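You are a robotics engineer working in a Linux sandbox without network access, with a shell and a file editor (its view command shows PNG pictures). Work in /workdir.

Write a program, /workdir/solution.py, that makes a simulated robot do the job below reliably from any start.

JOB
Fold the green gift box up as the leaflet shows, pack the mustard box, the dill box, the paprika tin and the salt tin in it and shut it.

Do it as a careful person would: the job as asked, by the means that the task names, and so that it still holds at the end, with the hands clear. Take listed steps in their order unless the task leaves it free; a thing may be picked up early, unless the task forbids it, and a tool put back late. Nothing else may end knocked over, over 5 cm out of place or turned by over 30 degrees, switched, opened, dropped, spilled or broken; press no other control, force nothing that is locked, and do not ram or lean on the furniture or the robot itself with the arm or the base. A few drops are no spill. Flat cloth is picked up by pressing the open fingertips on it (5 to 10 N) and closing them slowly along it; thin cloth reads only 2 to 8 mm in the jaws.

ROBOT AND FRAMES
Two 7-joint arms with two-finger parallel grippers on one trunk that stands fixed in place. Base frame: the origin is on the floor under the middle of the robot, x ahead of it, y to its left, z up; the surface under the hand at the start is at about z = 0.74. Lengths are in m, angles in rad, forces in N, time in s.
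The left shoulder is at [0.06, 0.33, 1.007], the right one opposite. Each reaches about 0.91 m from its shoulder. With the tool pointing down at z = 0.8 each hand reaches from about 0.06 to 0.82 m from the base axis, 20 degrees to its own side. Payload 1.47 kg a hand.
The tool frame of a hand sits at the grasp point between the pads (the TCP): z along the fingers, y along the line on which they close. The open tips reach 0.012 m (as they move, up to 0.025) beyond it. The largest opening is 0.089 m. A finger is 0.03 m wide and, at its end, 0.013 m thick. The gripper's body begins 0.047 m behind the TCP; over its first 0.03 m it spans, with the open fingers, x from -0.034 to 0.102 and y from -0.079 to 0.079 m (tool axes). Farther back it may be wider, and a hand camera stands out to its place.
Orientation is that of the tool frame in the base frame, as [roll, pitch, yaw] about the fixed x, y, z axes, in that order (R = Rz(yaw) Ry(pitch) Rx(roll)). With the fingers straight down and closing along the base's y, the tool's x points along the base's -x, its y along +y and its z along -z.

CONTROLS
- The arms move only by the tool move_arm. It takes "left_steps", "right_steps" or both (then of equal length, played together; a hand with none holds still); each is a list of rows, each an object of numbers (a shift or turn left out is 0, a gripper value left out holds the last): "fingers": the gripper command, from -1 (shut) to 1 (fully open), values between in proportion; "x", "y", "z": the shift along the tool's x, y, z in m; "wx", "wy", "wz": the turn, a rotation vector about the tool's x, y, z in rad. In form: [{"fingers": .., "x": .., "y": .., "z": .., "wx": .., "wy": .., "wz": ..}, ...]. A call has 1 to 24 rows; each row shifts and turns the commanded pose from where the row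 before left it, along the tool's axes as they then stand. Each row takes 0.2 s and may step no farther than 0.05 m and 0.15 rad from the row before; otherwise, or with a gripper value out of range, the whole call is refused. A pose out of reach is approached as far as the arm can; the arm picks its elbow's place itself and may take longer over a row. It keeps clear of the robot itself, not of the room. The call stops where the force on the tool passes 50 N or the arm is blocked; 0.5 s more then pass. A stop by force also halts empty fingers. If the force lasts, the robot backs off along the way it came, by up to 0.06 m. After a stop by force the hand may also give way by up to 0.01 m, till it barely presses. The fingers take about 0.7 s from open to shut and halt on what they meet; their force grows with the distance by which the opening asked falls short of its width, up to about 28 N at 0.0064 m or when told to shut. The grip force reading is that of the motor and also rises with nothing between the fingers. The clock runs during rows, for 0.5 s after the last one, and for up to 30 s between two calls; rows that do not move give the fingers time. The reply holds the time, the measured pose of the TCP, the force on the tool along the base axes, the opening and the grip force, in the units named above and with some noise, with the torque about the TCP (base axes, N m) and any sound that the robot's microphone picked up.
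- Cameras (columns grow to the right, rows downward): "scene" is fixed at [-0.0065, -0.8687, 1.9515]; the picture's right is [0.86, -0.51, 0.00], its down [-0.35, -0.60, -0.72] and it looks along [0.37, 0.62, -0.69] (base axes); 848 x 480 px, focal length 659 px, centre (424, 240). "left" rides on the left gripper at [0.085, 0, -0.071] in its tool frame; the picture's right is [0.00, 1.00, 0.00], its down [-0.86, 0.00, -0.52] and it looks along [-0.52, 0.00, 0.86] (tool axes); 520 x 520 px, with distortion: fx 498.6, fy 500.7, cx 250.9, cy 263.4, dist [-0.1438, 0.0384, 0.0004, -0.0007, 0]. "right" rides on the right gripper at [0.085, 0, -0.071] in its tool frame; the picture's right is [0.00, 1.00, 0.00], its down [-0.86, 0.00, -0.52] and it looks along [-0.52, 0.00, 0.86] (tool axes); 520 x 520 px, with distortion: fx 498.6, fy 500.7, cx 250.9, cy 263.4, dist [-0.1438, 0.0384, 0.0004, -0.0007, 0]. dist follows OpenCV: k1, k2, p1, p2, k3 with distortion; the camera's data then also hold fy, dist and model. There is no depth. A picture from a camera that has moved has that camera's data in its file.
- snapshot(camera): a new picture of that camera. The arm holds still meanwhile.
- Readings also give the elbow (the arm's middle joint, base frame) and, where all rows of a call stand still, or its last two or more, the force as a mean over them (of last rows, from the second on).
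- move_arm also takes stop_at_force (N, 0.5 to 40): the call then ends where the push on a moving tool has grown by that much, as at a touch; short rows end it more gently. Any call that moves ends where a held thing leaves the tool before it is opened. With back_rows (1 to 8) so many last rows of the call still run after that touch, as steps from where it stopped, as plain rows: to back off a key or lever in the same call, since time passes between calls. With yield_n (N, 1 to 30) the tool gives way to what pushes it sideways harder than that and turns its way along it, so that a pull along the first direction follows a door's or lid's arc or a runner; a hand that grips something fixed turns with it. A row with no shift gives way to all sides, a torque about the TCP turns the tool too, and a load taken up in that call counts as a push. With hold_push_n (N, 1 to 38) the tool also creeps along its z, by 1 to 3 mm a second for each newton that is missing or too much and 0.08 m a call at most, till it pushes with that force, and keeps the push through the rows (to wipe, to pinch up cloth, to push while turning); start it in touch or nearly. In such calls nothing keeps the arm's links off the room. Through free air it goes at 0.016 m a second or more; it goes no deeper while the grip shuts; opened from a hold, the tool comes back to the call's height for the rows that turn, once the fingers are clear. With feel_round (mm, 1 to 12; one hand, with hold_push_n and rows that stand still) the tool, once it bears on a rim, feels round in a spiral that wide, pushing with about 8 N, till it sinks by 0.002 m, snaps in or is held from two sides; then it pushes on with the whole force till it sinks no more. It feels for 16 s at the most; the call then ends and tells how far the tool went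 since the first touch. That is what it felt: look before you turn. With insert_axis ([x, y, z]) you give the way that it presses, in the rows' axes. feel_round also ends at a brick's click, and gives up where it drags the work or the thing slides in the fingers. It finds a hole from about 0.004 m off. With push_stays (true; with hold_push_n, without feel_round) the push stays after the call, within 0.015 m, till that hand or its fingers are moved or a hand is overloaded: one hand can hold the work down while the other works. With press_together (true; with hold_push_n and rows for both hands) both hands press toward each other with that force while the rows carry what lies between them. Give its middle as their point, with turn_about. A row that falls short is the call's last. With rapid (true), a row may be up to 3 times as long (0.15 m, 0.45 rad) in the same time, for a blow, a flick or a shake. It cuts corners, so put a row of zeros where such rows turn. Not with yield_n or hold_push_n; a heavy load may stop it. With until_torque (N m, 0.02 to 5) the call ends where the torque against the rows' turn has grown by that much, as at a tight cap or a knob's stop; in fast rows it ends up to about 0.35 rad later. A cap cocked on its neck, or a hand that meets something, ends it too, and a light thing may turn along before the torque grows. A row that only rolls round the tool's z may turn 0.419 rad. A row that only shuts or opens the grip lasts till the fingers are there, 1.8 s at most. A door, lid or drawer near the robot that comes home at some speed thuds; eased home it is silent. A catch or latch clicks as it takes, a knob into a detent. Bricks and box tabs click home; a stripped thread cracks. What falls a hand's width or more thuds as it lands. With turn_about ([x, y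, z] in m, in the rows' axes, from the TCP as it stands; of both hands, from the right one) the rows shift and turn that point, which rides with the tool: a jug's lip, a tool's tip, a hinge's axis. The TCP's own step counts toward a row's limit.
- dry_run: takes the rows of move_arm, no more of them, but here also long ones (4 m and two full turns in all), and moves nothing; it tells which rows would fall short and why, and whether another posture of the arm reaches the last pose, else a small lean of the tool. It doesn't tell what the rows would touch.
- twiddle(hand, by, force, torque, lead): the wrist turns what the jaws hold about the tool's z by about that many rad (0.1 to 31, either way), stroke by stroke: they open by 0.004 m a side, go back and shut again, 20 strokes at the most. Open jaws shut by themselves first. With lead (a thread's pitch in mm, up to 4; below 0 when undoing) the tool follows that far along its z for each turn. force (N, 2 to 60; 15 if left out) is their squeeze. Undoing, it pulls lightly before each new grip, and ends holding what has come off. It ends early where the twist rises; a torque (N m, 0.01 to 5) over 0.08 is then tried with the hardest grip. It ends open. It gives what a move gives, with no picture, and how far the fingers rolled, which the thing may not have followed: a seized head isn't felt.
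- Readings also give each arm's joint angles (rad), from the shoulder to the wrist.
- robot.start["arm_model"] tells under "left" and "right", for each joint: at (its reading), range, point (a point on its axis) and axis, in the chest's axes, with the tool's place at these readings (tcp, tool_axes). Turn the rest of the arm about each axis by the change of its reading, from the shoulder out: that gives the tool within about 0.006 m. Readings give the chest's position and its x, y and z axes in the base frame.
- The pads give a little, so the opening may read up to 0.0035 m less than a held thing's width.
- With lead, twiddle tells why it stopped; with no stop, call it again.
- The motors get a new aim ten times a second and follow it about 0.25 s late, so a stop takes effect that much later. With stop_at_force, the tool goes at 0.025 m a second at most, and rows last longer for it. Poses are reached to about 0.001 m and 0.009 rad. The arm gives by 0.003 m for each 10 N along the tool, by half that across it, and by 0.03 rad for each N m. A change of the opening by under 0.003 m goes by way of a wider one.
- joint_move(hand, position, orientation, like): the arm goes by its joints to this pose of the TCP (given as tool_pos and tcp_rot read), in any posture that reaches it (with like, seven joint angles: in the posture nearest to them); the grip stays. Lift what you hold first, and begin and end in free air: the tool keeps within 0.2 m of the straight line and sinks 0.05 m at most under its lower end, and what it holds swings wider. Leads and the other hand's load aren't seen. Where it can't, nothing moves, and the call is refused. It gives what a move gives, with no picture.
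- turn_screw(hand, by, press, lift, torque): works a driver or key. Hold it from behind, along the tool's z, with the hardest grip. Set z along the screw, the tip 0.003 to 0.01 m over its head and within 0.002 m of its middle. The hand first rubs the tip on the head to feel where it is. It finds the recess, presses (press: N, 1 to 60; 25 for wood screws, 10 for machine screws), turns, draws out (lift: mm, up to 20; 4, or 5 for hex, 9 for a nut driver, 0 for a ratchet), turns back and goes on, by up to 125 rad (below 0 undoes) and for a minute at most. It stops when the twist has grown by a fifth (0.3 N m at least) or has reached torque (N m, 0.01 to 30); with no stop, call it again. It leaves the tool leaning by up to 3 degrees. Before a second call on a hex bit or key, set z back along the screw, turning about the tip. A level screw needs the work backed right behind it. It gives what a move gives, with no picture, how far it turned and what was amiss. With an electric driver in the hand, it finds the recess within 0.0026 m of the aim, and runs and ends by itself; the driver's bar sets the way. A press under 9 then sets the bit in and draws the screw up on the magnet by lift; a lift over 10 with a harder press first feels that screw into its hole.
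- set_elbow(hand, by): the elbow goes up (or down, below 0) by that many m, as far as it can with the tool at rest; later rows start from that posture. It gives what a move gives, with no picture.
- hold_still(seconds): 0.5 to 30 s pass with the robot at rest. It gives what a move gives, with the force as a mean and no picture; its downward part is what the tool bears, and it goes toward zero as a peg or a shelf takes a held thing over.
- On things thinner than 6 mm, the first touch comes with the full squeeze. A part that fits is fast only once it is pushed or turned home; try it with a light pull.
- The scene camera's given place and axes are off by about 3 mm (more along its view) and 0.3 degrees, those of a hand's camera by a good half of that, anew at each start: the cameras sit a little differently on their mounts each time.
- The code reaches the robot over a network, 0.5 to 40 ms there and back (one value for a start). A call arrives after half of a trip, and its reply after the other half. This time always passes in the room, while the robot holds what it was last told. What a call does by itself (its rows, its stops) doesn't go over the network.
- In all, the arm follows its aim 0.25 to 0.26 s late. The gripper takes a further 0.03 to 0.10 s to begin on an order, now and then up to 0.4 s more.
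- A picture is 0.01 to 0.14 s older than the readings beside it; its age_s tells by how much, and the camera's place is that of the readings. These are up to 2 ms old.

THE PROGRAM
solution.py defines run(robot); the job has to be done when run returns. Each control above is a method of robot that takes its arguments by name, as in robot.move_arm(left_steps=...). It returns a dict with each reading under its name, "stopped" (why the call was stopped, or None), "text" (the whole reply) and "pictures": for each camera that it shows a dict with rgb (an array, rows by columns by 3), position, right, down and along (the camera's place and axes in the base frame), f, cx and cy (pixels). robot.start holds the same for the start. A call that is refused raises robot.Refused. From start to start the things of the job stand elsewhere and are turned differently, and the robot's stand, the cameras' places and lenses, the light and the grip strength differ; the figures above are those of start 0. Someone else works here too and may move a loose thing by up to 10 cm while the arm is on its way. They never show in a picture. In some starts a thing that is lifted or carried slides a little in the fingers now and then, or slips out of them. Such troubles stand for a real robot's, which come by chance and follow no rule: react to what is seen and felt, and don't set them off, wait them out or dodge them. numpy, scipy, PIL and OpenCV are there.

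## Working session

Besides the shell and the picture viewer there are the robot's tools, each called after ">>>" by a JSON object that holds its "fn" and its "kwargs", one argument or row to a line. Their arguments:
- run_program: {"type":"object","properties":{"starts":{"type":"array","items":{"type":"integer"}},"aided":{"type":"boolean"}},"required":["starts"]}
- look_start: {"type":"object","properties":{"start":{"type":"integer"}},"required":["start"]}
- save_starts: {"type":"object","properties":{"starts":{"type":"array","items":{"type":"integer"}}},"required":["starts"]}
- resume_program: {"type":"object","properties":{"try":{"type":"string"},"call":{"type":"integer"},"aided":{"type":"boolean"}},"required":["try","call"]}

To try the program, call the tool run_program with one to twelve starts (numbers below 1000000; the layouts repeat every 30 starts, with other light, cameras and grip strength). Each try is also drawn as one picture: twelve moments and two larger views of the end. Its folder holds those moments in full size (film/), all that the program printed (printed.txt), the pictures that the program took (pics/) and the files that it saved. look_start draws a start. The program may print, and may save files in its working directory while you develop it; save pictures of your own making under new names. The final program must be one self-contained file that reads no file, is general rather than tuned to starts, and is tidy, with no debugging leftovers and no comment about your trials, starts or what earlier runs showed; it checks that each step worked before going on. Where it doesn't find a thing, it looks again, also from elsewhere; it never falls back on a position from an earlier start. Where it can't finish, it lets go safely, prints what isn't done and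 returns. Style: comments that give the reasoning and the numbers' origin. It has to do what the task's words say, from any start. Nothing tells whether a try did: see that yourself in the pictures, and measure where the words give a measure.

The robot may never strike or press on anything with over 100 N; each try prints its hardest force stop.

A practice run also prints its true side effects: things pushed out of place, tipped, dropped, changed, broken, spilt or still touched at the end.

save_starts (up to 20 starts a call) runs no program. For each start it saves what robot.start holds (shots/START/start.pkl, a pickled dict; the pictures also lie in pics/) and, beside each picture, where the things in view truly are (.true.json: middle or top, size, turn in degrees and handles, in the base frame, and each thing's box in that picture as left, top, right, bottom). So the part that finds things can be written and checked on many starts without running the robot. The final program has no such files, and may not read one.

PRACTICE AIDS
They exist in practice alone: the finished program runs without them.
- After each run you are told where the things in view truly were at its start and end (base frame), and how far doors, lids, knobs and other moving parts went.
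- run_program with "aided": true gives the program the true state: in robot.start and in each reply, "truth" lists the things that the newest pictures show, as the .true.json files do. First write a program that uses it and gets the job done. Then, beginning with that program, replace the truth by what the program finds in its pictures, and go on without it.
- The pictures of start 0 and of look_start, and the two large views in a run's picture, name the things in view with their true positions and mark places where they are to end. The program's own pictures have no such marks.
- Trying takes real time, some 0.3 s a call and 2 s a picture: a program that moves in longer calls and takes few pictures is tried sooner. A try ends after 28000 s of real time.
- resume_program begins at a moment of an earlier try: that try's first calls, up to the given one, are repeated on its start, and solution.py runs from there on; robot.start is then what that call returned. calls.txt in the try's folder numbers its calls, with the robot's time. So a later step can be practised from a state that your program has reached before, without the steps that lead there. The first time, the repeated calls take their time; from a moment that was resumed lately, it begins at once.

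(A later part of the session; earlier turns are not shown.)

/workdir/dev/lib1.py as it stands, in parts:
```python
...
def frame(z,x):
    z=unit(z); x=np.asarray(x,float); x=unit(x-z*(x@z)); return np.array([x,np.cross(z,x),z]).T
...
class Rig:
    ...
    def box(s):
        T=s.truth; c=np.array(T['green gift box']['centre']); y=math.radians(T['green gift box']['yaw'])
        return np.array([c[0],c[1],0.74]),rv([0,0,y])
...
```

```bash
mkdir -p /workdir/src; cd /workdir/src; cat > a_geometry.py <<'E'
import itertools
import math
import re
from collections import namedtuple

import cv2
import numpy as np
from scipy.optimize import least_squares
from scipy.spatial.transform import Rotation

# ---------------------------------------------------------------------------
# Geometry. Lengths are in mm and angles in degrees; only the class Arms talks
# to the robot in m and rad.
# ---------------------------------------------------------------------------

UP = np.array([0.0, 0.0, 1.0])
OTHER = {"left": "right", "right": "left"}

# A pose of the TCP, and the opening that goes with it (None: as it is).
Pose = namedtuple("Pose", "p R opening", defaults=[None])


class Failed(Exception):
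    """A step could not be done."""


def sin(a):
    return math.sin(math.radians(a))


def cos(a):
    return math.cos(math.radians(a))


def wrap(a):
    return (a + 180) % 360 - 180


def vec(*v):
    return np.array(v, float)


def unit(v):
    return np.asarray(v, float) / np.linalg.norm(v)


def turn(axis, angle):
    return cv2.Rodrigues(unit(axis) * math.radians(angle))[0]


def turn_between(R0, R1):
    """The rotation vector (rad, in the axes of R0) that leads from R0 to R1."""
    return Rotation.from_matrix(R0.T @ R1).as_rotvec()


def axes(z, x):
    """Tool axes with the fingers along z and the camera as near to x as can be."""
    z = unit(z)
    x = unit(np.asarray(x, float) - z * np.dot(x, z))
    return np.column_stack([x, np.cross(z, x), z])


def leaning(towards, angle):
    """The fingers' direction when the wrist leans from upright towards a level direction."""
    return -unit([towards[0], towards[1], 0]) * sin(angle) - UP * cos(angle)


def tip_length(opening):
    """How far the tips stand beyond the TCP. They ride on 55 mm links: 12 mm open, 24.5 mm shut."""
    return math.sqrt(55 ** 2 - (opening / 2 - 9) ** 2) - 29.76


def shifted(pose, by):
    return pose._replace(p=pose.p + by)


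def backed(pose, by):
    """The pose drawn back along its own fingers."""
    return shifted(pose, -by * pose.R[:, 2])


# ---------------------------------------------------------------------------
# The blank, measured in rectified pictures. Box axes: u to the right, v towards
# the lid, w up, from the middle of the floor's underside.
# ---------------------------------------------------------------------------

CARD = 3.0                          # thickness; the creases lie half way up
HALF_U, HALF_V = 98.0, 56.5         # creases round the floor
WALL = 61.0                         # height of front and back wall
EAR_U = 95.0                        # creases of the ears
SIDE, STRIP, INNER = 61.5, 6.8, 59.2    # outer wall, wall top, inner wall
LID, TUCK = 110.0, 54.5
WING_U = 87.5                       # creases of the lid's wings
FLAP_U = HALF_U + SIDE + STRIP + INNER      # end of a flat side flap
TUCK_V = HALF_V + WALL + LID + TUCK         # end of the flat tuck flap

# A panel hangs on its parent by a crease; `out` is the way it points while flat.
Panel = namedtuple("Panel", "parent crease out outline")


def blank_panels():
    def mirrored(half):
        return half + [(-u, v) for u, v in reversed(half)]

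    top_v, lid_v = HALF_V + WALL, HALF_V + WALL + LID
    notch = [(11 * cos(a), 11 * sin(a) - top_v) for a in (0, 30, 60, 80)]
    panels = {
        "floor": Panel(None, None, None, mirrored([(HALF_U, -HALF_V), (HALF_U, HALF_V)])),
        "front": Panel("floor", (0, -HALF_V), (0, -1), mirrored([(EAR_U, -HALF_V), (EAR_U, -top_v)] + notch)),
        "back": Panel("floor", (0, HALF_V), (0, 1), mirrored([(EAR_U, HALF_V), (EAR_U, top_v)])),
        "lid": Panel("back", (0, top_v), (0, 1), mirrored([(WING_U, top_v), (WING_U, lid_v)])),
        "tuck": Panel("lid", (0, lid_v), (0, 1),
                      mirrored([(82.5, lid_v), (82.5, 262), (80, 272), (72.5, 279.5), (62.5, TUCK_V)])),
    }
    ear = [(EAR_U, 59.5), (143.5, 59.5), (147.5, 63.5), (147.5, 100), (123, 114.5), (EAR_U, 114.5)]
    wing = [(WING_U, 121), (100, 124), (120, 140), (139.5, 168), (139.5, 203), (WING_U, 221)]
    for s in (-1, 1):
        for wall, f in (("front", -1), ("back", 1)):
            panels[wall + " ear", s] = Panel(wall, (s * EAR_U, 0), (s, 0), [(s * u, f * v) for u, v in ear])
        panels["wing", s] = Panel("lid", (s * WING_U, 0), (s, 0), [(s * u, v) for u, v in wing])
        parent, u = "floor", HALF_U
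        for name, width, half in (("outer", SIDE, 57.5), ("strip", STRIP, 53.5), ("inner", INNER, 50.5)):
            outline = [(s * u, -half), (s * (u + width), -half), (s * (u + width), half), (s * u, half)]
            panels[name, s] = Panel(parent, (s * u, 0), (s, 0), outline)
            parent, u = (name, s), u + width
    return panels


PANELS = blank_panels()


class Box:
    """Where the box lies and how far each crease is folded (0 is flat, inwards counts up)."""

    def __init__(self, x, y, yaw, table, folds=None):
        self.x, self.y, self.yaw, self.table = x, y, yaw, table
        self.folds = dict(folds or {})
        self.origin = vec(x, y, table)
        self.R = turn(UP, yaw)

    def at(self, x, y, yaw):
        return Box(x, y, yaw, self.table, self.folds)

    def folded(self, folds):
        return Box(self.x, self.y, self.yaw, self.table, {**self.folds, **folds})

    def to_base(self, points):
        return np.asarray(points, float) @ self.R.T + self.origin

    def from_base(self, points):
        return (np.asarray(points, float) - self.origin) @ self.R

    def frames(self):
        """For each panel (R, t), which take its points on the flat blank to the base frame."""
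        frames = {"floor": (self.R, self.origin)}
        for name, panel in PANELS.items():
            if panel.parent:
                R, t = frames[panel.parent]
                crease = vec(*panel.crease, CARD / 2)
                fold = turn((panel.out[1], -panel.out[0], 0), self.folds.get(name, 0.0))
                frames[name] = (R @ fold, t + R @ (crease - fold @ crease))
        return frames

    def pose(self, point, z, x, opening, spot=(0, 0)):
        """The pose that puts a spot of the fingertips (tool x, y) on a point; all in box axes."""
        R = self.R @ axes(z, x)
        return Pose(self.to_base(point) - R @ vec(*spot, tip_length(opening)), R, opening)
E
cat > b_arms.py <<'E'


# ---------------------------------------------------------------------------
# The arms: their reach, the room they take, and their moves.
# ---------------------------------------------------------------------------

class Chain:
    """The kinematics of one arm, from the model that the robot gives."""

    def __init__(self, model, chest, chest_axes):
        A = np.array(chest_axes, float).T
        self.zero = np.array(model["at"])
        self.limits = np.array(model["range"])
        self.points = 1000 * (np.array(model["point"]) @ A.T + chest)
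        self.axes = np.array([unit(A @ a) for a in model["axis"]])
        self.tcp = 1000 * (A @ model["tcp"] + chest)
        self.R = Rotation.from_matrix(A @ np.array(model["tool_axes"]).T).as_matrix()
        self.shoulder = self.points[0]

    def forward(self, q):
        """The TCP's pose, and each joint's place and axis."""
        R, t = np.eye(3), np.zeros(3)
        points, joint_axes = np.zeros((7, 3)), np.zeros((7, 3))
        for i in range(7):
            points[i], joint_axes[i] = R @ self.points[i] + t, R @ self.axes[i]
            Ri = cv2.Rodrigues(self.axes[i] * (q[i] - self.zero[i]))[0]
            R, t = R @ Ri, t + R @ (self.points[i] - Ri @ self.points[i])
        return Pose(R @ self.tcp + t, R @ self.R), points, joint_axes

    def near(self, pose, q):
        """Joint angles for the pose, found from q, with the elbow up; None if there are none."""
        q = np.array(q, float)
        for i in range(50):
            now, points, joint_axes = self.forward(q)
            miss = np.r_[(pose.p - now.p) / 1000, 0.3 * now.R @ turn_between(now.R, pose.R)]
            J = np.vstack([np.cross(joint_axes, now.p - points).T / 1000, 0.3 * joint_axes.T])
            inverse = J.T @ np.linalg.inv(J @ J.T + 1e-4 * np.eye(6))
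            step = inverse @ miss
            if i < 35:      # the spare freedom goes to untwisting the upper arm, which lifts the elbow
                step -= 0.5 * q[2] * (np.eye(7) - inverse @ J)[:, 2]
            size = np.abs(step).max()
            if size < 2e-3:
                break
            q = np.clip(q + step * min(1, 0.4 / size), self.limits[:, 0] + 0.1, self.limits[:, 1] - 0.1)
        return q if np.linalg.norm(miss) < 1e-3 else None

    def strain(self, q):
        """Low for an easy posture: elbow up and bent, wrist away from its stops."""
        return (2 * abs(q[2]) + 0.3 * abs(q[4]) + 0.1 * abs(q[6]) + 3 * max(0, abs(q[6]) - 2.4)
                + 3 * max(0, 0.95 - q[3]) + 2 * max(0, 0.3 - q[5]))

    def solve(self, pose):
        """The easiest posture for the pose, or None."""
        d = pose.p - 250 * pose.R[:, 2] - self.shoulder
        if np.linalg.norm(d) > 740:     # upper arm 293, forearm 351, wrist offset 76
            return None
        swing = math.atan2(d[1], d[0]) * self.axes[0][2]
        found = [self.near(pose, [swing, 0.2, 0, 1.8, 0, 1.2, roll]) for roll in (-1.6, 1.6)]
        return min((q for q in found if q is not None), key=self.strain, default=None)

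    def follow(self, poses):
        """Postures along a path, or None if some part of it is out of reach."""
        postures = [self.solve(poses[0])]
        for pose in poses[1:]:
            if postures[-1] is not None:
                postures.append(self.near(pose, postures[-1]))
        return None if postures[-1] is None else postures

    def balls(self, q, opening):
        """Balls (x, y, z, radius) that fill out the hand, the wrist and the forearm."""
        pose, points, _ = self.forward(q)
        h, t = opening / 2, tip_length(opening)
        hand = [(0, 0, -160, 48), (0, 0, -220, 52), (-40, 0, -98, 27), (88, 0, -85, 22), (60, 0, -105, 15)]
        for s in (-1, 1):
            hand += [(0, s * (h + 4), t - 12, 14), (0, s * (h + 8), t - 34, 16), (0, s * (h + 19), t - 54, 16),
                     (0, s * 68, -54, 14), (0, s * 64, -78, 18), (0, s * 24, -72, 27), (0, s * 16, -112, 38)]
        hand = np.array(hand, float)
        hand[:, :3] = hand[:, :3] @ pose.R.T + pose.p
        forearm = [[*(points[5] + k * (points[3] - points[5])), 55] for k in np.linspace(0, 1, 5)]
        return np.vstack([hand, forearm])


# A block is something to keep clear of: its middle, its axes and its half sizes.
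Block = namedtuple("Block", "middle R half")


def card_blocks(box):
    blocks = []
    for name, (R, t) in box.frames().items():
        outline = np.array(PANELS[name].outline)
        low, high = np.r_[outline.min(0), 0], np.r_[outline.max(0), CARD]
        blocks.append(Block(R @ (low + high) / 2 + t, R, (high - low) / 2))
    return blocks


def gap_to_blocks(balls, blocks):
    middles, Rs, halves = (np.array(part) for part in zip(*blocks))
    local = np.einsum("bnj,bjk->bnk", balls[None, :, :3] - middles[:, None], Rs)
    outside = np.maximum(np.abs(local) - halves[:, None], 0)
    return (np.linalg.norm(outside, axis=2) - balls[:, 3]).min()


def gap_between(balls, others):
    apart = np.linalg.norm(balls[:, None, :3] - others[None, :, :3], axis=2)
    return (apart - balls[:, 3:] - others[:, 3]).min()


class Arms:
    """Turns paths of poses into the robot's rows and keeps track of where the arms are aimed."""

    def __init__(self, robot):
        self.robot = robot
        self.reading = start = robot.start
        self.chains = {hand: Chain(start["arm_model"][hand], start["chest position"], start["chest axes"])
                       for hand in OTHER}
        self.aim = {hand: self.pose(hand) for hand in OTHER}
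        self.unsure = set()     # hands whose aim the robot has moved by itself

    def pose(self, hand):
        R = Rotation.from_euler("xyz", self.reading[hand + "_tcp_rot"]).as_matrix()
        return Pose(1000 * np.array(self.reading[hand + "_tool_pos"]), R)

    def opening(self, hand):
        return 1000 * self.reading[hand + "_opening"]

    def tip(self, hand):
        pose = self.pose(hand)
        return pose.p + pose.R[:, 2] * tip_length(self.opening(hand))

    def force(self, hand):
        return np.array(self.reading.get(hand + "_mean force", self.reading[hand + "_ft_force"]))

    def joints(self, hand):
        return np.array(self.reading[hand + "_joint angles"])

    def balls(self, hand):
        return self.chains[hand].balls(self.joints(hand), self.opening(hand))

    def steps(self, hand, path, speed):
        """The path cut into poses a row apart: `speed` mm and 0.14 rad at most (the robot allows 0.15)."""
        last, steps = self.aim[hand], []
        for pose in path:
            w = turn_between(last.R, pose.R)
            n = max(1, math.ceil(np.linalg.norm(pose.p - last.p) / speed), math.ceil(np.linalg.norm(w) / 0.14))
            for k in np.arange(1, n + 1) / n:
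                steps.append(Pose(last.p + k * (pose.p - last.p), last.R @ cv2.Rodrigues(k * w)[0], pose.opening))
            last = pose
        return steps

    def send(self, hand, steps, **options):
        """One call of move_arm. Returns why it stopped, or None."""
        rows, last = [], self.aim[hand]
        for pose in steps:
            values = np.r_[last.R.T @ (pose.p - last.p) / 1000, turn_between(last.R, pose.R)]
            rows.append(dict(zip(("x", "y", "z", "wx", "wy", "wz"), values.tolist())))
            if pose.opening is not None:
                rows[-1]["fingers"] = float(np.clip(pose.opening / 44.5 - 1, -1, 1))
            last = pose
        self.reading = self.robot.move_arm(**{hand + "_steps": rows}, **options)
        stopped = self.reading["stopped"]
        if stopped or hand in self.unsure:
            self.aim[hand] = self.pose(hand)
            self.unsure.discard(hand)
        else:
            self.aim[hand] = Pose(last.p, last.R)
        return stopped

    def move(self, hand, path, speed=45, holding=False):
        """Follows the path. Card that both fingers touched counts as a held thing, and the robot
        halts when it leaves them; unless something is meant to be held, the move then goes on."""
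        steps = self.steps(hand, path, speed)
        while steps:
            stopped = self.send(hand, steps[:24])
            if not stopped:
                steps = steps[24:]
            elif "held thing" in stopped and not holding:
                row = re.search(r"row (\d+)", stopped)
                steps = self.steps(hand, steps[min(int(row.group(1)) if row else 24, 24, len(steps)) - 1:], speed)
            else:
                raise Failed(f"the {hand} hand was {stopped}")

    def push(self, hand, path, direction, newtons, stay=False):
        """Follows a short path while pushing along a direction with a steady force."""
        aim, now = self.aim[hand], self.pose(hand)
        steps = self.steps(hand, path, 45)
        options = {"push_stays": True} if stay else {}
        stopped = self.send(hand, steps, hold_push_n=newtons, insert_axis=(aim.R.T @ direction).tolist(), **options)
        if not stopped:
            # While it pushes, the arm is soft: its aim lies 1 mm deeper for each newton.
            now = self.pose(hand)
            self.aim[hand] = Pose(now.p + direction * max(0, -self.force(hand) @ direction), steps[-1].R)
            self.unsure.add(hand)
        return stopped

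    def touch(self, hand, pose, newtons=2):
        """Creeps towards the pose; true if something was met on the way."""
        return bool(self.send(hand, self.steps(hand, [pose], 3)[:24], stop_at_force=newtons))

    def grip(self, hand, opening):
        """Sets the fingers and returns the opening at which they came to rest."""
        self.move(hand, [self.aim[hand]._replace(opening=opening)])
        return self.opening(hand)

    def wait(self, seconds):
        self.reading = self.robot.hold_still(seconds=seconds)

    def travel(self, hand, goal, blocks, posture=None):
        """Goes through free air to the pose, clear of the blocks and of the other arm.

        The way is planned in joint angles, so that the wrist unwinds the right way round and
        the elbow stays up; it is then sent as rows."""
        chain, others = self.chains[hand], self.balls(OTHER[hand])
        opening = max(self.opening(hand), goal.opening or 0)
        first, last = self.joints(hand), chain.solve(goal) if posture is None else posture
        if last is None:
            raise Failed(f"the {hand} hand cannot reach {goal.p.round()}")

        def between(q0, q1):
            n = math.ceil(max(np.abs(q1 - q0).max() / 0.1, 1))
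            return [q0 + (q1 - q0) * k / n for k in range(1, n + 1)]

        def gap(q):
            balls = chain.balls(q, opening)
            return min(gap_to_blocks(balls, blocks), gap_between(balls, others) - 15)

        def drawn_back(q):
            """The posture itself, and ones with the hand higher and nearer to the shoulder."""
            pose = chain.forward(q)[0]
            home = unit((chain.shoulder - pose.p) * [1, 1, 0])
            found = [chain.near(shifted(pose, UP * up + home * back), q)
                     for up, back in ((90, 20), (60, 120), (180, 60), (260, 140))]
            return [q] + [v for v in found if v is not None]

        def length(way):
            return sum(np.abs(b - a).max() for a, b in zip(way, way[1:]))

        # The ends may lie closer to the work than the 25 mm wanted on the way.
        wanted = min(25, gap(first) - 3, gap(last) - 3)
        ways = sorted(([first, a, b, last] for a in drawn_back(first) for b in drawn_back(last)), key=length)
        for way in ways:
            postures = [q for a, b in zip(way, way[1:]) if a is not b for q in between(a, b)]
            if all(gap(q) >= wanted for q in postures):
                break
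        else:
            raise Failed(f"no free way for the {hand} hand to {goal.p.round()}")
        path = [chain.forward(q)[0]._replace(opening=goal.opening) for q in postures[:-1]]
        self.move(hand, thinned(self.aim[hand], path + [goal]))


def thinned(start, path):
    """Leaves out poses of a dense path as long as each row stays within the robot's limits."""
    kept = [start]
    for pose, following in zip(path, path[1:]):
        if (np.linalg.norm(following.p - kept[-1].p) > 45
                or np.linalg.norm(turn_between(kept[-1].R, following.R)) > 0.14):
            kept.append(pose)
    return kept[1:] + path[-1:]
E
python - <<'E'
import pickle
d=pickle.load(open('/workdir/shots/16/start.pkl','rb'))
print([k for k in d]); print(d['chest position'],d['chest axes'])
E
```

```text
['stopped', 'text', 't', 'left_tool_pos', 'left_tcp_rot', 'left_ft_force', 'left_wrist_torque', 'left_opening', 'left_gripper_force', 'left_joint angles', 'left_elbow', 'right_tool_pos', 'right_tcp_rot', 'right_ft_force', 'right_wrist_torque', 'right_opening', 'right_gripper_force', 'right_joint angles', 'right_elbow', 'chest position', 'chest axes', 'pictures', 'arm_model']
[-0.0, -0.0, 1.0071] [[1.0, 0.0004, 0.0], [-0.0004, 1.0, 0.0], [0.0, 0.0, 1.0]]
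```

```bash
cd /workdir/src; cat > d_steps.py <<'E'


# ---------------------------------------------------------------------------
# The steps of the job.
# ---------------------------------------------------------------------------

U, V = vec(1, 0, 0), vec(0, 1, 0)
SET = 0.59          # a crease keeps this share of the angle that it is held at ...
DWELL = 6.0         # ... once it has been held for this many seconds
FACE = 15.0         # half the width of a finger


def on_arc(radius, angle, outside=0.0):
    """(away from the box, up) from a crease, for a point of its flap, `outside` mm off the middle layer."""
    return radius * cos(angle) + outside * sin(angle), CARD / 2 + radius * sin(angle) - outside * cos(angle)


def holder_pose(box, u, v, towards, lean, camera=1):
    """Shut fingers standing on the floor with their lowest edge at (u, v), the wrist leaning away."""
    towards = unit([*towards, 0])
    return box.pose((u, v, CARD), leaning(towards, lean), camera * towards, 0, (camera * FACE, 0))


def front_finger(box, u, camera, out, w):
    """Upright shut fingers, with the foot of their inner face `out` mm before the front crease."""
    return box.pose((u, -HALF_V - out, w), -UP, camera * V, 0, (camera * FACE, 0))


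def back_finger(box, out, w, lean):
    return box.pose((0, HALF_V + out, w), leaning(V, lean), -V, 0, (FACE, 0))


def lid_grip(box, wall, lid, camera, opening, u=0):
    """The fingers over the tuck flap and on to the lid, for these slopes of back wall and lid."""
    out, w = on_arc(WALL, wall)
    along = vec(0, cos(lid), sin(lid))
    R = box.R @ axes(-along, camera * U)
    # The gripper's body begins 47 mm behind the TCP; it stays 4 mm off the tuck's edge.
    return Pose(box.to_base(vec(u, HALF_V + out, w) + along * (LID + TUCK - 43)), R, opening)


def wall_grip(box, camera, opening):
    return box.pose((0, -HALF_V, 30), -UP, camera * U, 0)._replace(opening=opening)


class Job:
    def __init__(self, robot):
        self.arms = Arms(robot)
        self.box = None
        self.room = []

    def blocks(self):
        return card_blocks(self.box) + self.room

    def fold(self, name, angle):
        self.box = self.box.folded({name: angle})

    def reach(self, hand, pose, back=50, posture=None):
        """Travels to a place behind the pose and comes up to it along the fingers."""
        self.arms.travel(hand, backed(pose, back), self.blocks(), posture)
        self.arms.move(hand, [pose], 25)

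    def withdraw(self, hand, by=70):
        self.arms.move(hand, [backed(self.arms.aim[hand], by)])

    def park(self, hand):
        side = 1 if hand == "left" else -1
        self.arms.travel(hand, Pose(vec(400, 400 * side, 1030), axes(-UP, U)), self.blocks())

    def hold_down(self, hand, pose, newtons):
        self.reach(hand, shifted(pose, 2 * UP))
        self.arms.push(hand, [self.arms.aim[hand]] * 5, -UP, newtons, stay=True)
        self.note("held", hand)

    def raise_front(self, worker, u, camera, holder, holding):
        arms, box = self.arms, self.box

        def finger(out, w):
            return front_finger(box, u, camera, out, w)

        self.reach(worker, finger(WALL + 6, 8))
        self.hold_down(holder, holding, 30)
        arms.move(worker, [finger(WALL + 5, 0.6)], 5)
        arms.push(worker, [arms.aim[worker]] * 5, box.R @ V, 12)
        self.note("edge", worker)
        for a0, a1 in ((0, 10), (10, 25), (25, 40), (40, 55)):
            def edge(a):
                return box.R @ vec(0, -WALL * cos(a), WALL * sin(a))
            path = [shifted(arms.aim[worker], edge(a) - edge(a0)) for a in np.linspace(a0, a1, 5)[1:]]
            arms.push(worker, path, -unit(edge((a0 + a1) / 2)), 12 if a1 < 50 else 8)
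            self.note("arc", worker)
        arms.move(worker, [finger(22, 50), finger(10, 48), finger(0, 48)], 8)
        self.note("90", worker)
        arms.move(worker, [finger(*on_arc(50, a, CARD / 2)) for a in (105, 120, 135)], 8)
        self.note("135", worker)
        arms.move(worker, [finger(-52, 38), finger(-62, 32)], 6)
        arms.wait(DWELL)
        self.note("149", worker)
        arms.move(worker, [finger(-50, 45), finger(-25, 54), finger(15, 54), finger(25, 110)], 15)
        self.fold("front", 87)
        self.note("rest", worker)

    def carry(self, hand, camera, places):
        arms = self.arms
        self.reach(hand, wall_grip(self.box, camera, 45), 60)
        self.note("grip %.1f" % arms.grip(hand, 0), hand)
        path = []
        for place in places:
            start = vec(self.box.x, self.box.y, self.box.yaw)
            n = math.ceil(max(abs(place[2] - start[2]) / 7.5, np.linalg.norm(place[:2] - start[:2]) / 20, 1))
            path += [wall_grip(self.box.at(*(start + (place - start) * k / n)), camera, 0) for k in range(1, n + 1)]
            self.box = self.box.at(*place)
        arms.move(hand, path, holding=True)
        arms.grip(hand, 45)
        self.withdraw(hand)
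        self.note("carried", hand)

    def raise_back(self):
        arms, box = self.arms, self.box
        far = TUCK_V - HALF_V
        self.reach("left", back_finger(box, far + 6, 8, 0))
        self.hold_down("right", holder_pose(box, 0, 0, (0, -1), 15), 20)
        arms.move("left", [back_finger(box, far + 5, 0.6, 0)], 5)
        inwards = box.R @ -V
        arms.push("left", [arms.aim["left"]] * 4, inwards, 4)
        self.note("edge", "left")
        last = back_finger(box, far, 0.6, 0)
        for way in (((6, 0), (12, 6), (18, 12)), ((23, 20), (28, 28), (30, 36))):
            poses = [back_finger(box, far, w, lean) for w, lean in way]
            arms.push("left", [shifted(pose, arms.aim["left"].p - last.p) for pose in poses], inwards, 4)
            last = poses[-1]
            self.note("lift", "left")
        arms.move("left", [back_finger(box, far - 8, 30, 45), back_finger(box, far - 24, 30, 55)], 6)
        self.note("under", "left")
        for angles in ((15, 25, 35, 45), (55, 65, 75, 85, 95)):
            arms.move("left", [back_finger(box, *on_arc(195, a, CARD / 2), 55) for a in angles], 20)
            self.note("arc", "left")
        arms.wait(3)
        self.note("top", "left")
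        arms.move("left", [back_finger(box, *on_arc(200, a, CARD / 2), 55) for a in (80, 65, 50, 40)]
                  + [back_finger(box, *on_arc(260, 40), 55)], 30)
        self.fold("back", 54)
        self.note("rest", "left")
        self.withdraw("right", 100)
        self.park("right")

    def crease_back(self, camera=1):
        arms, box = self.arms, self.box
        slope = box.folds["back"]
        self.reach("left", lid_grip(box, slope, slope, camera, 70), 70)
        self.note("grip %.1f" % arms.grip("left", 0), "left")
        for way in (((70, 70), (85, 85), (100, 100), (112, 112)), ((122, 108), (132, 100)), ((140, 95), (149, 92))):
            arms.move("left", [lid_grip(box, wall, lid, camera, 0) for wall, lid in way], 15, holding=True)
            self.note("walk", "left")
        arms.wait(DWELL)
        self.note("top", "left")
        way = ((140, 92), (128, 90), (115, 85), (100, 75), (87, 62))
        arms.move("left", [lid_grip(box, wall, lid, camera, 0) for wall, lid in way], 15, holding=True)
        self.note("back", "left")
        arms.grip("left", 60)
        self.withdraw("left")
        self.box = box.folded({"back": 87, "lid": -28})
        self.note("rest", "left")
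E
cat > z_dev.py <<'E'


import os, time
np.set_printoptions(precision=1, suppress=True, linewidth=170)
START = int(os.getcwd().split('start')[-1]) if 'start' in os.getcwd() else -1
def log(*a):
    with open('log.txt', 'a') as f: print(*a, file=f)
NAMES = {'front wall': 'front', 'back wall': 'back', 'lid': 'lid', 'tuck flap': 'tuck'}
for s_, n_ in ((-1, 'left'), (1, 'right')):
    for a_, b_ in (('front ear', 'front ear'), ('back ear', 'back ear'), ('lid wing', 'wing'), ('outer wall', 'outer'), ('wall top', 'strip'), ('inner wall', 'inner')):
        NAMES[n_ + ' ' + a_] = (b_, s_)
class Spy:
    """passes calls on, collects truth"""
    def __init__(s, robot):
        s.r = robot; s.start = dict(robot.start); s.Refused = robot.Refused; s.truth = {}; s.n = 0
        for k, v in FIXED.items(): s.start.setdefault(k, v)
        s.take(robot.start)
    def take(s, r):
        s.fresh = []
        for t in r.get('truth', []):
            n = t['name'].replace('green gift box ', ''); s.truth[n] = t; s.fresh.append(n)
        for line in r.get('text', '').split('\n'):
            if 'sound' in line or 'heard' in line: log('   SOUND', line[:150])
        return r
    def __getattr__(s, name):
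        def f(**kw):
            s.n += 1
            return s.take(getattr(s.r, name)(**kw))
        return f
class Dev(Job):
    def __init__(s, robot):
        s.spy = Spy(robot); Job.__init__(s, s.spy)
        s.room = [Block(vec(750, 0, 700), np.eye(3), vec(400, 900, 40))]
    def true_box(s, folds=None):
        T = s.spy.truth; b = T['green gift box']
        f = dict(s.box.folds) if s.box else {}
        f.update(folds or {})
        for n in s.spy.fresh:
            if n in NAMES: f[NAMES[n]] = T[n]['now']
        s.box = Box(1000 * b['centre'][0], 1000 * b['centre'][1], b['yaw'], 740., f)
    def note(s, tag, h):
        a = s.arms; B = s.box; T = s.spy.truth; b = T.get('green gift box', {})
        pos = B.from_base(1000 * np.array(b['centre'])) if b else 0
        log('%d %s t%.0f %s' % (s.spy.n, tag, a.reading['t'], h[0]), B.from_base(a.tip(h)), 'e', (a.pose(h).p - a.aim[h].p) @ B.R, 'F', a.force(h) @ B.R, 'o%.1f' % a.opening(h), 'j3 %.1f' % a.joints(h)[2],
            'box', pos.round().astype(int), '%.0f' % wrap(b.get('yaw', 0) - B.yaw), b.get('tilt'),
            ' '.join('%s=%.0f' % (''.join(w[0] for w in n.split()), T[n]['now']) for n in s.spy.fresh if abs(T[n].get('now', 0)) >= 0.5))
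    def snap(s, c): return s.spy.snapshot(camera=c)['pictures'][c]
    def view(s, h, target, towards, lean=20, dist=260):
        """look at a box point with a hand camera"""
        B = s.box; d = B.R @ leaning(towards, lean)      # viewing direction
        for sg in (1, -1):
            x0 = B.R @ unit([*towards, 0]) * sg
            R = axes(d, x0) @ turn(V, 31.2)
            pose = Pose(B.to_base(target) - d * dist - R @ vec(85, 0, -71), R, 89)
            if s.arms.chains[h].solve(pose) is not None: break
        s.arms.travel(h, pose, s.blocks()); s.snap(h); s.note('view', h)
def run(robot):
    j = Dev(robot)
    try: experiment(j)
    except Failed as e:
        log('FAILED', e)
    j.snap('scene')
E
python - <<'E'
import pickle
d=pickle.load(open('/workdir/shots/16/start.pkl','rb'))
open('/workdir/src/y_fixed.py','w').write('\nFIXED = '+repr({k:d[k] for k in ('arm_model','chest position','chest axes')})+'\n')
E
cat > /workdir/dev/mk.sh <<'E'
#!/bin/bash
# mk.sh experiment.py : dev build
cd /workdir; cat src/[a-h]_*.py src/y_fixed.py src/z_dev.py $1 > solution.py; python -c "import ast;ast.parse(open('solution.py').read())"; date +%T
E
cat > /workdir/dev/lg.sh <<'E'
#!/bin/bash
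cd /workdir; n=$(ls runs | tail -1 | cut -c1-3); for d in runs/${n}_*; do echo $d; cut -c1-${1:-170} $d/log.txt; grep -A12 Traceback $d/printed.txt; done; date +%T
E
chmod +x /workdir/dev/*.sh
cat > /workdir/dev/x1.py <<'E'
def experiment(j):
    j.true_box()
    j.raise_front('right', 40, -1, 'left', holder_pose(j.box, -40, 35, (-0.5, 1), 25))
    j.withdraw('left', 100); j.park('left'); j.true_box()
    j.carry('right', 1, [vec(540, 120, 0)]); j.snap('right'); j.snap('scene'); j.true_box()
    j.raise_back(); j.snap('scene'); j.true_box()
    j.crease_back(); j.snap('scene')
E
cat > /workdir/dev/fake.py <<'E'
# kinematic stand-in for the robot: checks reach and row limits offline
import pickle, numpy as np, cv2, json, glob, os, sys
from scipy.spatial.transform import Rotation as Rot
class Fake:
    class Refused(Exception): pass
    def __init__(s, S, start):
        s.S=S; s.start=pickle.load(open(f'/workdir/shots/{start}/start.pkl','rb')); s.r={k:v for k,v in s.start.items() if k not in('pictures',)}
        T={}
        for f in glob.glob(f'/workdir/shots/{start}/pics/*.true.json'):
            d=json.load(open(f)); d=d if isinstance(d,list) else d.get('things',d)
            for t in d: T[t['name']]=t
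        s.start['truth']=list(T.values()); s.T=T
        s.ch={h:S['Chain'](s.start['arm_model'][h],s.start['chest position'],s.start['chest axes']) for h in('left','right')}
        s.trace=[]; s.hook=None
    def move_arm(s,left_steps=None,right_steps=None,**kw):
        for h,rows in(('left',left_steps),('right',right_steps)):
            if not rows: continue
            assert len(rows)<=24
            p=np.array(s.r[h+'_tool_pos']);R=Rot.from_euler('xyz',s.r[h+'_tcp_rot']).as_matrix();q=np.array(s.r[h+'_joint angles'])
            for r in rows:
                d=np.array([r.get(k,0) for k in'xyz']);w=np.array([r.get('w'+k,0) for k in'xyz'])
                assert np.linalg.norm(d)<=0.05 and np.linalg.norm(w)<=0.15,(d,w)
                p=p+R@d;R=R@cv2.Rodrigues(w)[0]
                q1=s.ch[h].near(s.S['Pose'](p*1000,R),q)
                if q1 is None: print('  UNREACHABLE',h,p.round(3),q.round(2))
                else:
                    if np.abs(q1-q).max()>0.5: print('  jump',h,p.round(3),(q1-q).round(2))
                    q=q1
                if 'fingers' in r: s.r[h+'_opening']=(r['fingers']+1)*0.0445
                s.r['t']+=0.2
                if s.hook: s.hook(h,p*1000,R,s.r[h+'_opening']*1000,q)
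            s.r[h+'_tool_pos']=p;s.r[h+'_tcp_rot']=Rot.from_matrix(R).as_euler('xyz');s.r[h+'_joint angles']=q
            s.r[h+'_ft_force']=[0,0,0]
        s.r['t']+=0.5
        return dict(s.r,stopped=None,text='')
    def hold_still(s,seconds): s.r['t']+=seconds; return dict(s.r,stopped=None,text='')
    def snapshot(s,camera): return dict(pictures={camera:None},text='')
if __name__=='__main__':
    S={}; exec(open('/workdir/solution.py').read(),S); S['log']=print if len(sys.argv)>2 else (lambda *a: print(*a) if a[0]=='FAILED' else 0)
    S['START']=int(sys.argv[1])
    def tb(s,folds=None):
        if s.box is None: b=s.spy.truth['green gift box']; s.box=S['Box'](1000*b['centre'][0],1000*b['centre'][1],b['yaw'],740.,folds)
    S['Dev'].true_box=tb
    f=Fake(S,int(sys.argv[1])); S['run'](f); print('t',f.r['t'])
E
cd /workdir; dev/mk.sh dev/x1.py; time python dev/fake.py 16
```

```text
11:05:50
  jump right [ 0.4 -0.2  1.1] [-1.1  0.2  0.8 -0.   0.4 -0.1 -0.3]
  jump left [0.5 0.1 0.8] [ 0.1  0.1  0.  -0.1  0.6 -0.  -0.5]
  jump left [0.5 0.1 0.8] [-0.  -0.2 -0.   0.2 -0.6  0.   0.6]
  jump left [0.5 0.2 0.8] [-0.1 -0.2  0.   0.1 -0.6  0.1  0.5]
t 118.30000000000068
real	0m4.359s
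user	0m4.146s
sys	0m0.195s
```

```bash
cd /workdir && ls -la . src dev && wc -l src/*.py dev/*.py
```

```text
.:
total 72
drwxr-xr-x  8 agent agent  4096 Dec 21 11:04 .
drwxr-xr-x 22 root  root   4096 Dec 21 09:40 ..
drwxr-xr-x  2 agent agent  4096 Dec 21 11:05 dev
drwxr-xr-x  2 agent agent  4096 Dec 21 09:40 pics
drwxr-xr-x 21 agent agent  4096 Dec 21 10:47 runs
drwxr-xr-x 35 agent agent  4096 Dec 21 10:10 shots
-rw-r--r--  1 agent agent 31119 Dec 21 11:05 solution.py
drwxr-xr-x  2 agent agent  4096 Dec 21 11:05 src
drwxr-xr-x  3 agent agent  4096 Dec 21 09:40 start0

dev:
total 21992
drwxr-xr-x 2 agent agent    4096 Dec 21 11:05 .
drwxr-xr-x 8 agent agent    4096 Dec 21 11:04 ..
-rw-r--r-- 1 agent agent    1123 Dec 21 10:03 e2.py
-rw-r--r-- 1 agent agent    1632 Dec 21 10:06 e3.py
-rw-r--r-- 1 agent agent    2894 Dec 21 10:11 e4.py
-rw-r--r-- 1 agent agent    2772 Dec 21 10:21 e5.py
-rw-r--r-- 1 agent agent    2889 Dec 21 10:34 e6.py
-rw-r--r-- 1 agent agent     666 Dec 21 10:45 e7.py
-rw-r--r-- 1 agent agent    2673 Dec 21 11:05 fake.py
-rw-r--r-- 1 agent agent    2164 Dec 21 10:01 hand.py
-rwxr-xr-x 1 agent agent     176 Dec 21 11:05 lg.sh
-rw-r--r-- 1 agent agent    1554 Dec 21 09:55 lib0.py
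-rw-r--r-- 1 agent agent    6765 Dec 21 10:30 lib1.py
-rw-r--r-- 1 agent agent 2944904 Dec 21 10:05 m.png
-rwxr-xr-x 1 agent agent     195 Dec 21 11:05 mk.sh
-rw-r--r-- 1 agent agent    1571 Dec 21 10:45 model.txt
-rw-r--r-- 1 agent agent     635 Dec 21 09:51 mont.py
-rw-r--r-- 1 agent agent 1658052 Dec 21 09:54 ortho.png
-rw-r--r-- 1 agent agent    1748 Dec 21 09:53 ortho.py
-rw-r--r-- 1 agent agent 1649564 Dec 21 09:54 ortho_raw.png
-rw-r--r-- 1 agent agent     987 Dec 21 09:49 sheet.py
-rw-r--r-- 1 agent agent 3255915 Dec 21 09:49 sheet0.png
-rw-r--r-- 1 agent agent 3207848 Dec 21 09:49 sheet12.png
-rw-r--r-- 1 agent agent 3279508 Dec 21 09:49 sheet18.png
-rw-r--r-- 1 agent agent 3195637 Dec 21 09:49 sheet24.png
-rw-r--r-- 1 agent agent 3228679 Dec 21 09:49 sheet6.png
-rw-r--r-- 1 agent agent     696 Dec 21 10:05 top.py
-rw-r--r-- 1 agent agent     360 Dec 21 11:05 x1.py

src:
total 48
drwxr-xr-x 2 agent agent  4096 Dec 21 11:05 .
drwxr-xr-x 8 agent agent  4096 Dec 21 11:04 ..
-rw-r--r-- 1 agent agent  6275 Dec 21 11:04 a_geometry.py
-rw-r--r-- 1 agent agent 12308 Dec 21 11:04 b_arms.py
-rw-r--r-- 1 agent agent  7344 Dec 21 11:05 d_steps.py
-rw-r--r-- 1 agent agent  1710 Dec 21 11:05 y_fixed.py
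-rw-r--r-- 1 agent agent  3122 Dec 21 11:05 z_dev.py
  167 src/a_geometry.py
  257 src/b_arms.py
  163 src/d_steps.py
    2 src/y_fixed.py
   62 src/z_dev.py
   18 dev/e2.py
   27 dev/e3.py
   48 dev/e4.py
   43 dev/e5.py
   45 dev/e6.py
   10 dev/e7.py
   44 dev/fake.py
   38 dev/hand.py
   34 dev/lib0.py
  118 dev/lib1.py
   11 dev/mont.py
   28 dev/ortho.py
   21 dev/sheet.py
   12 dev/top.py
    7 dev/x1.py
 1155 total
```

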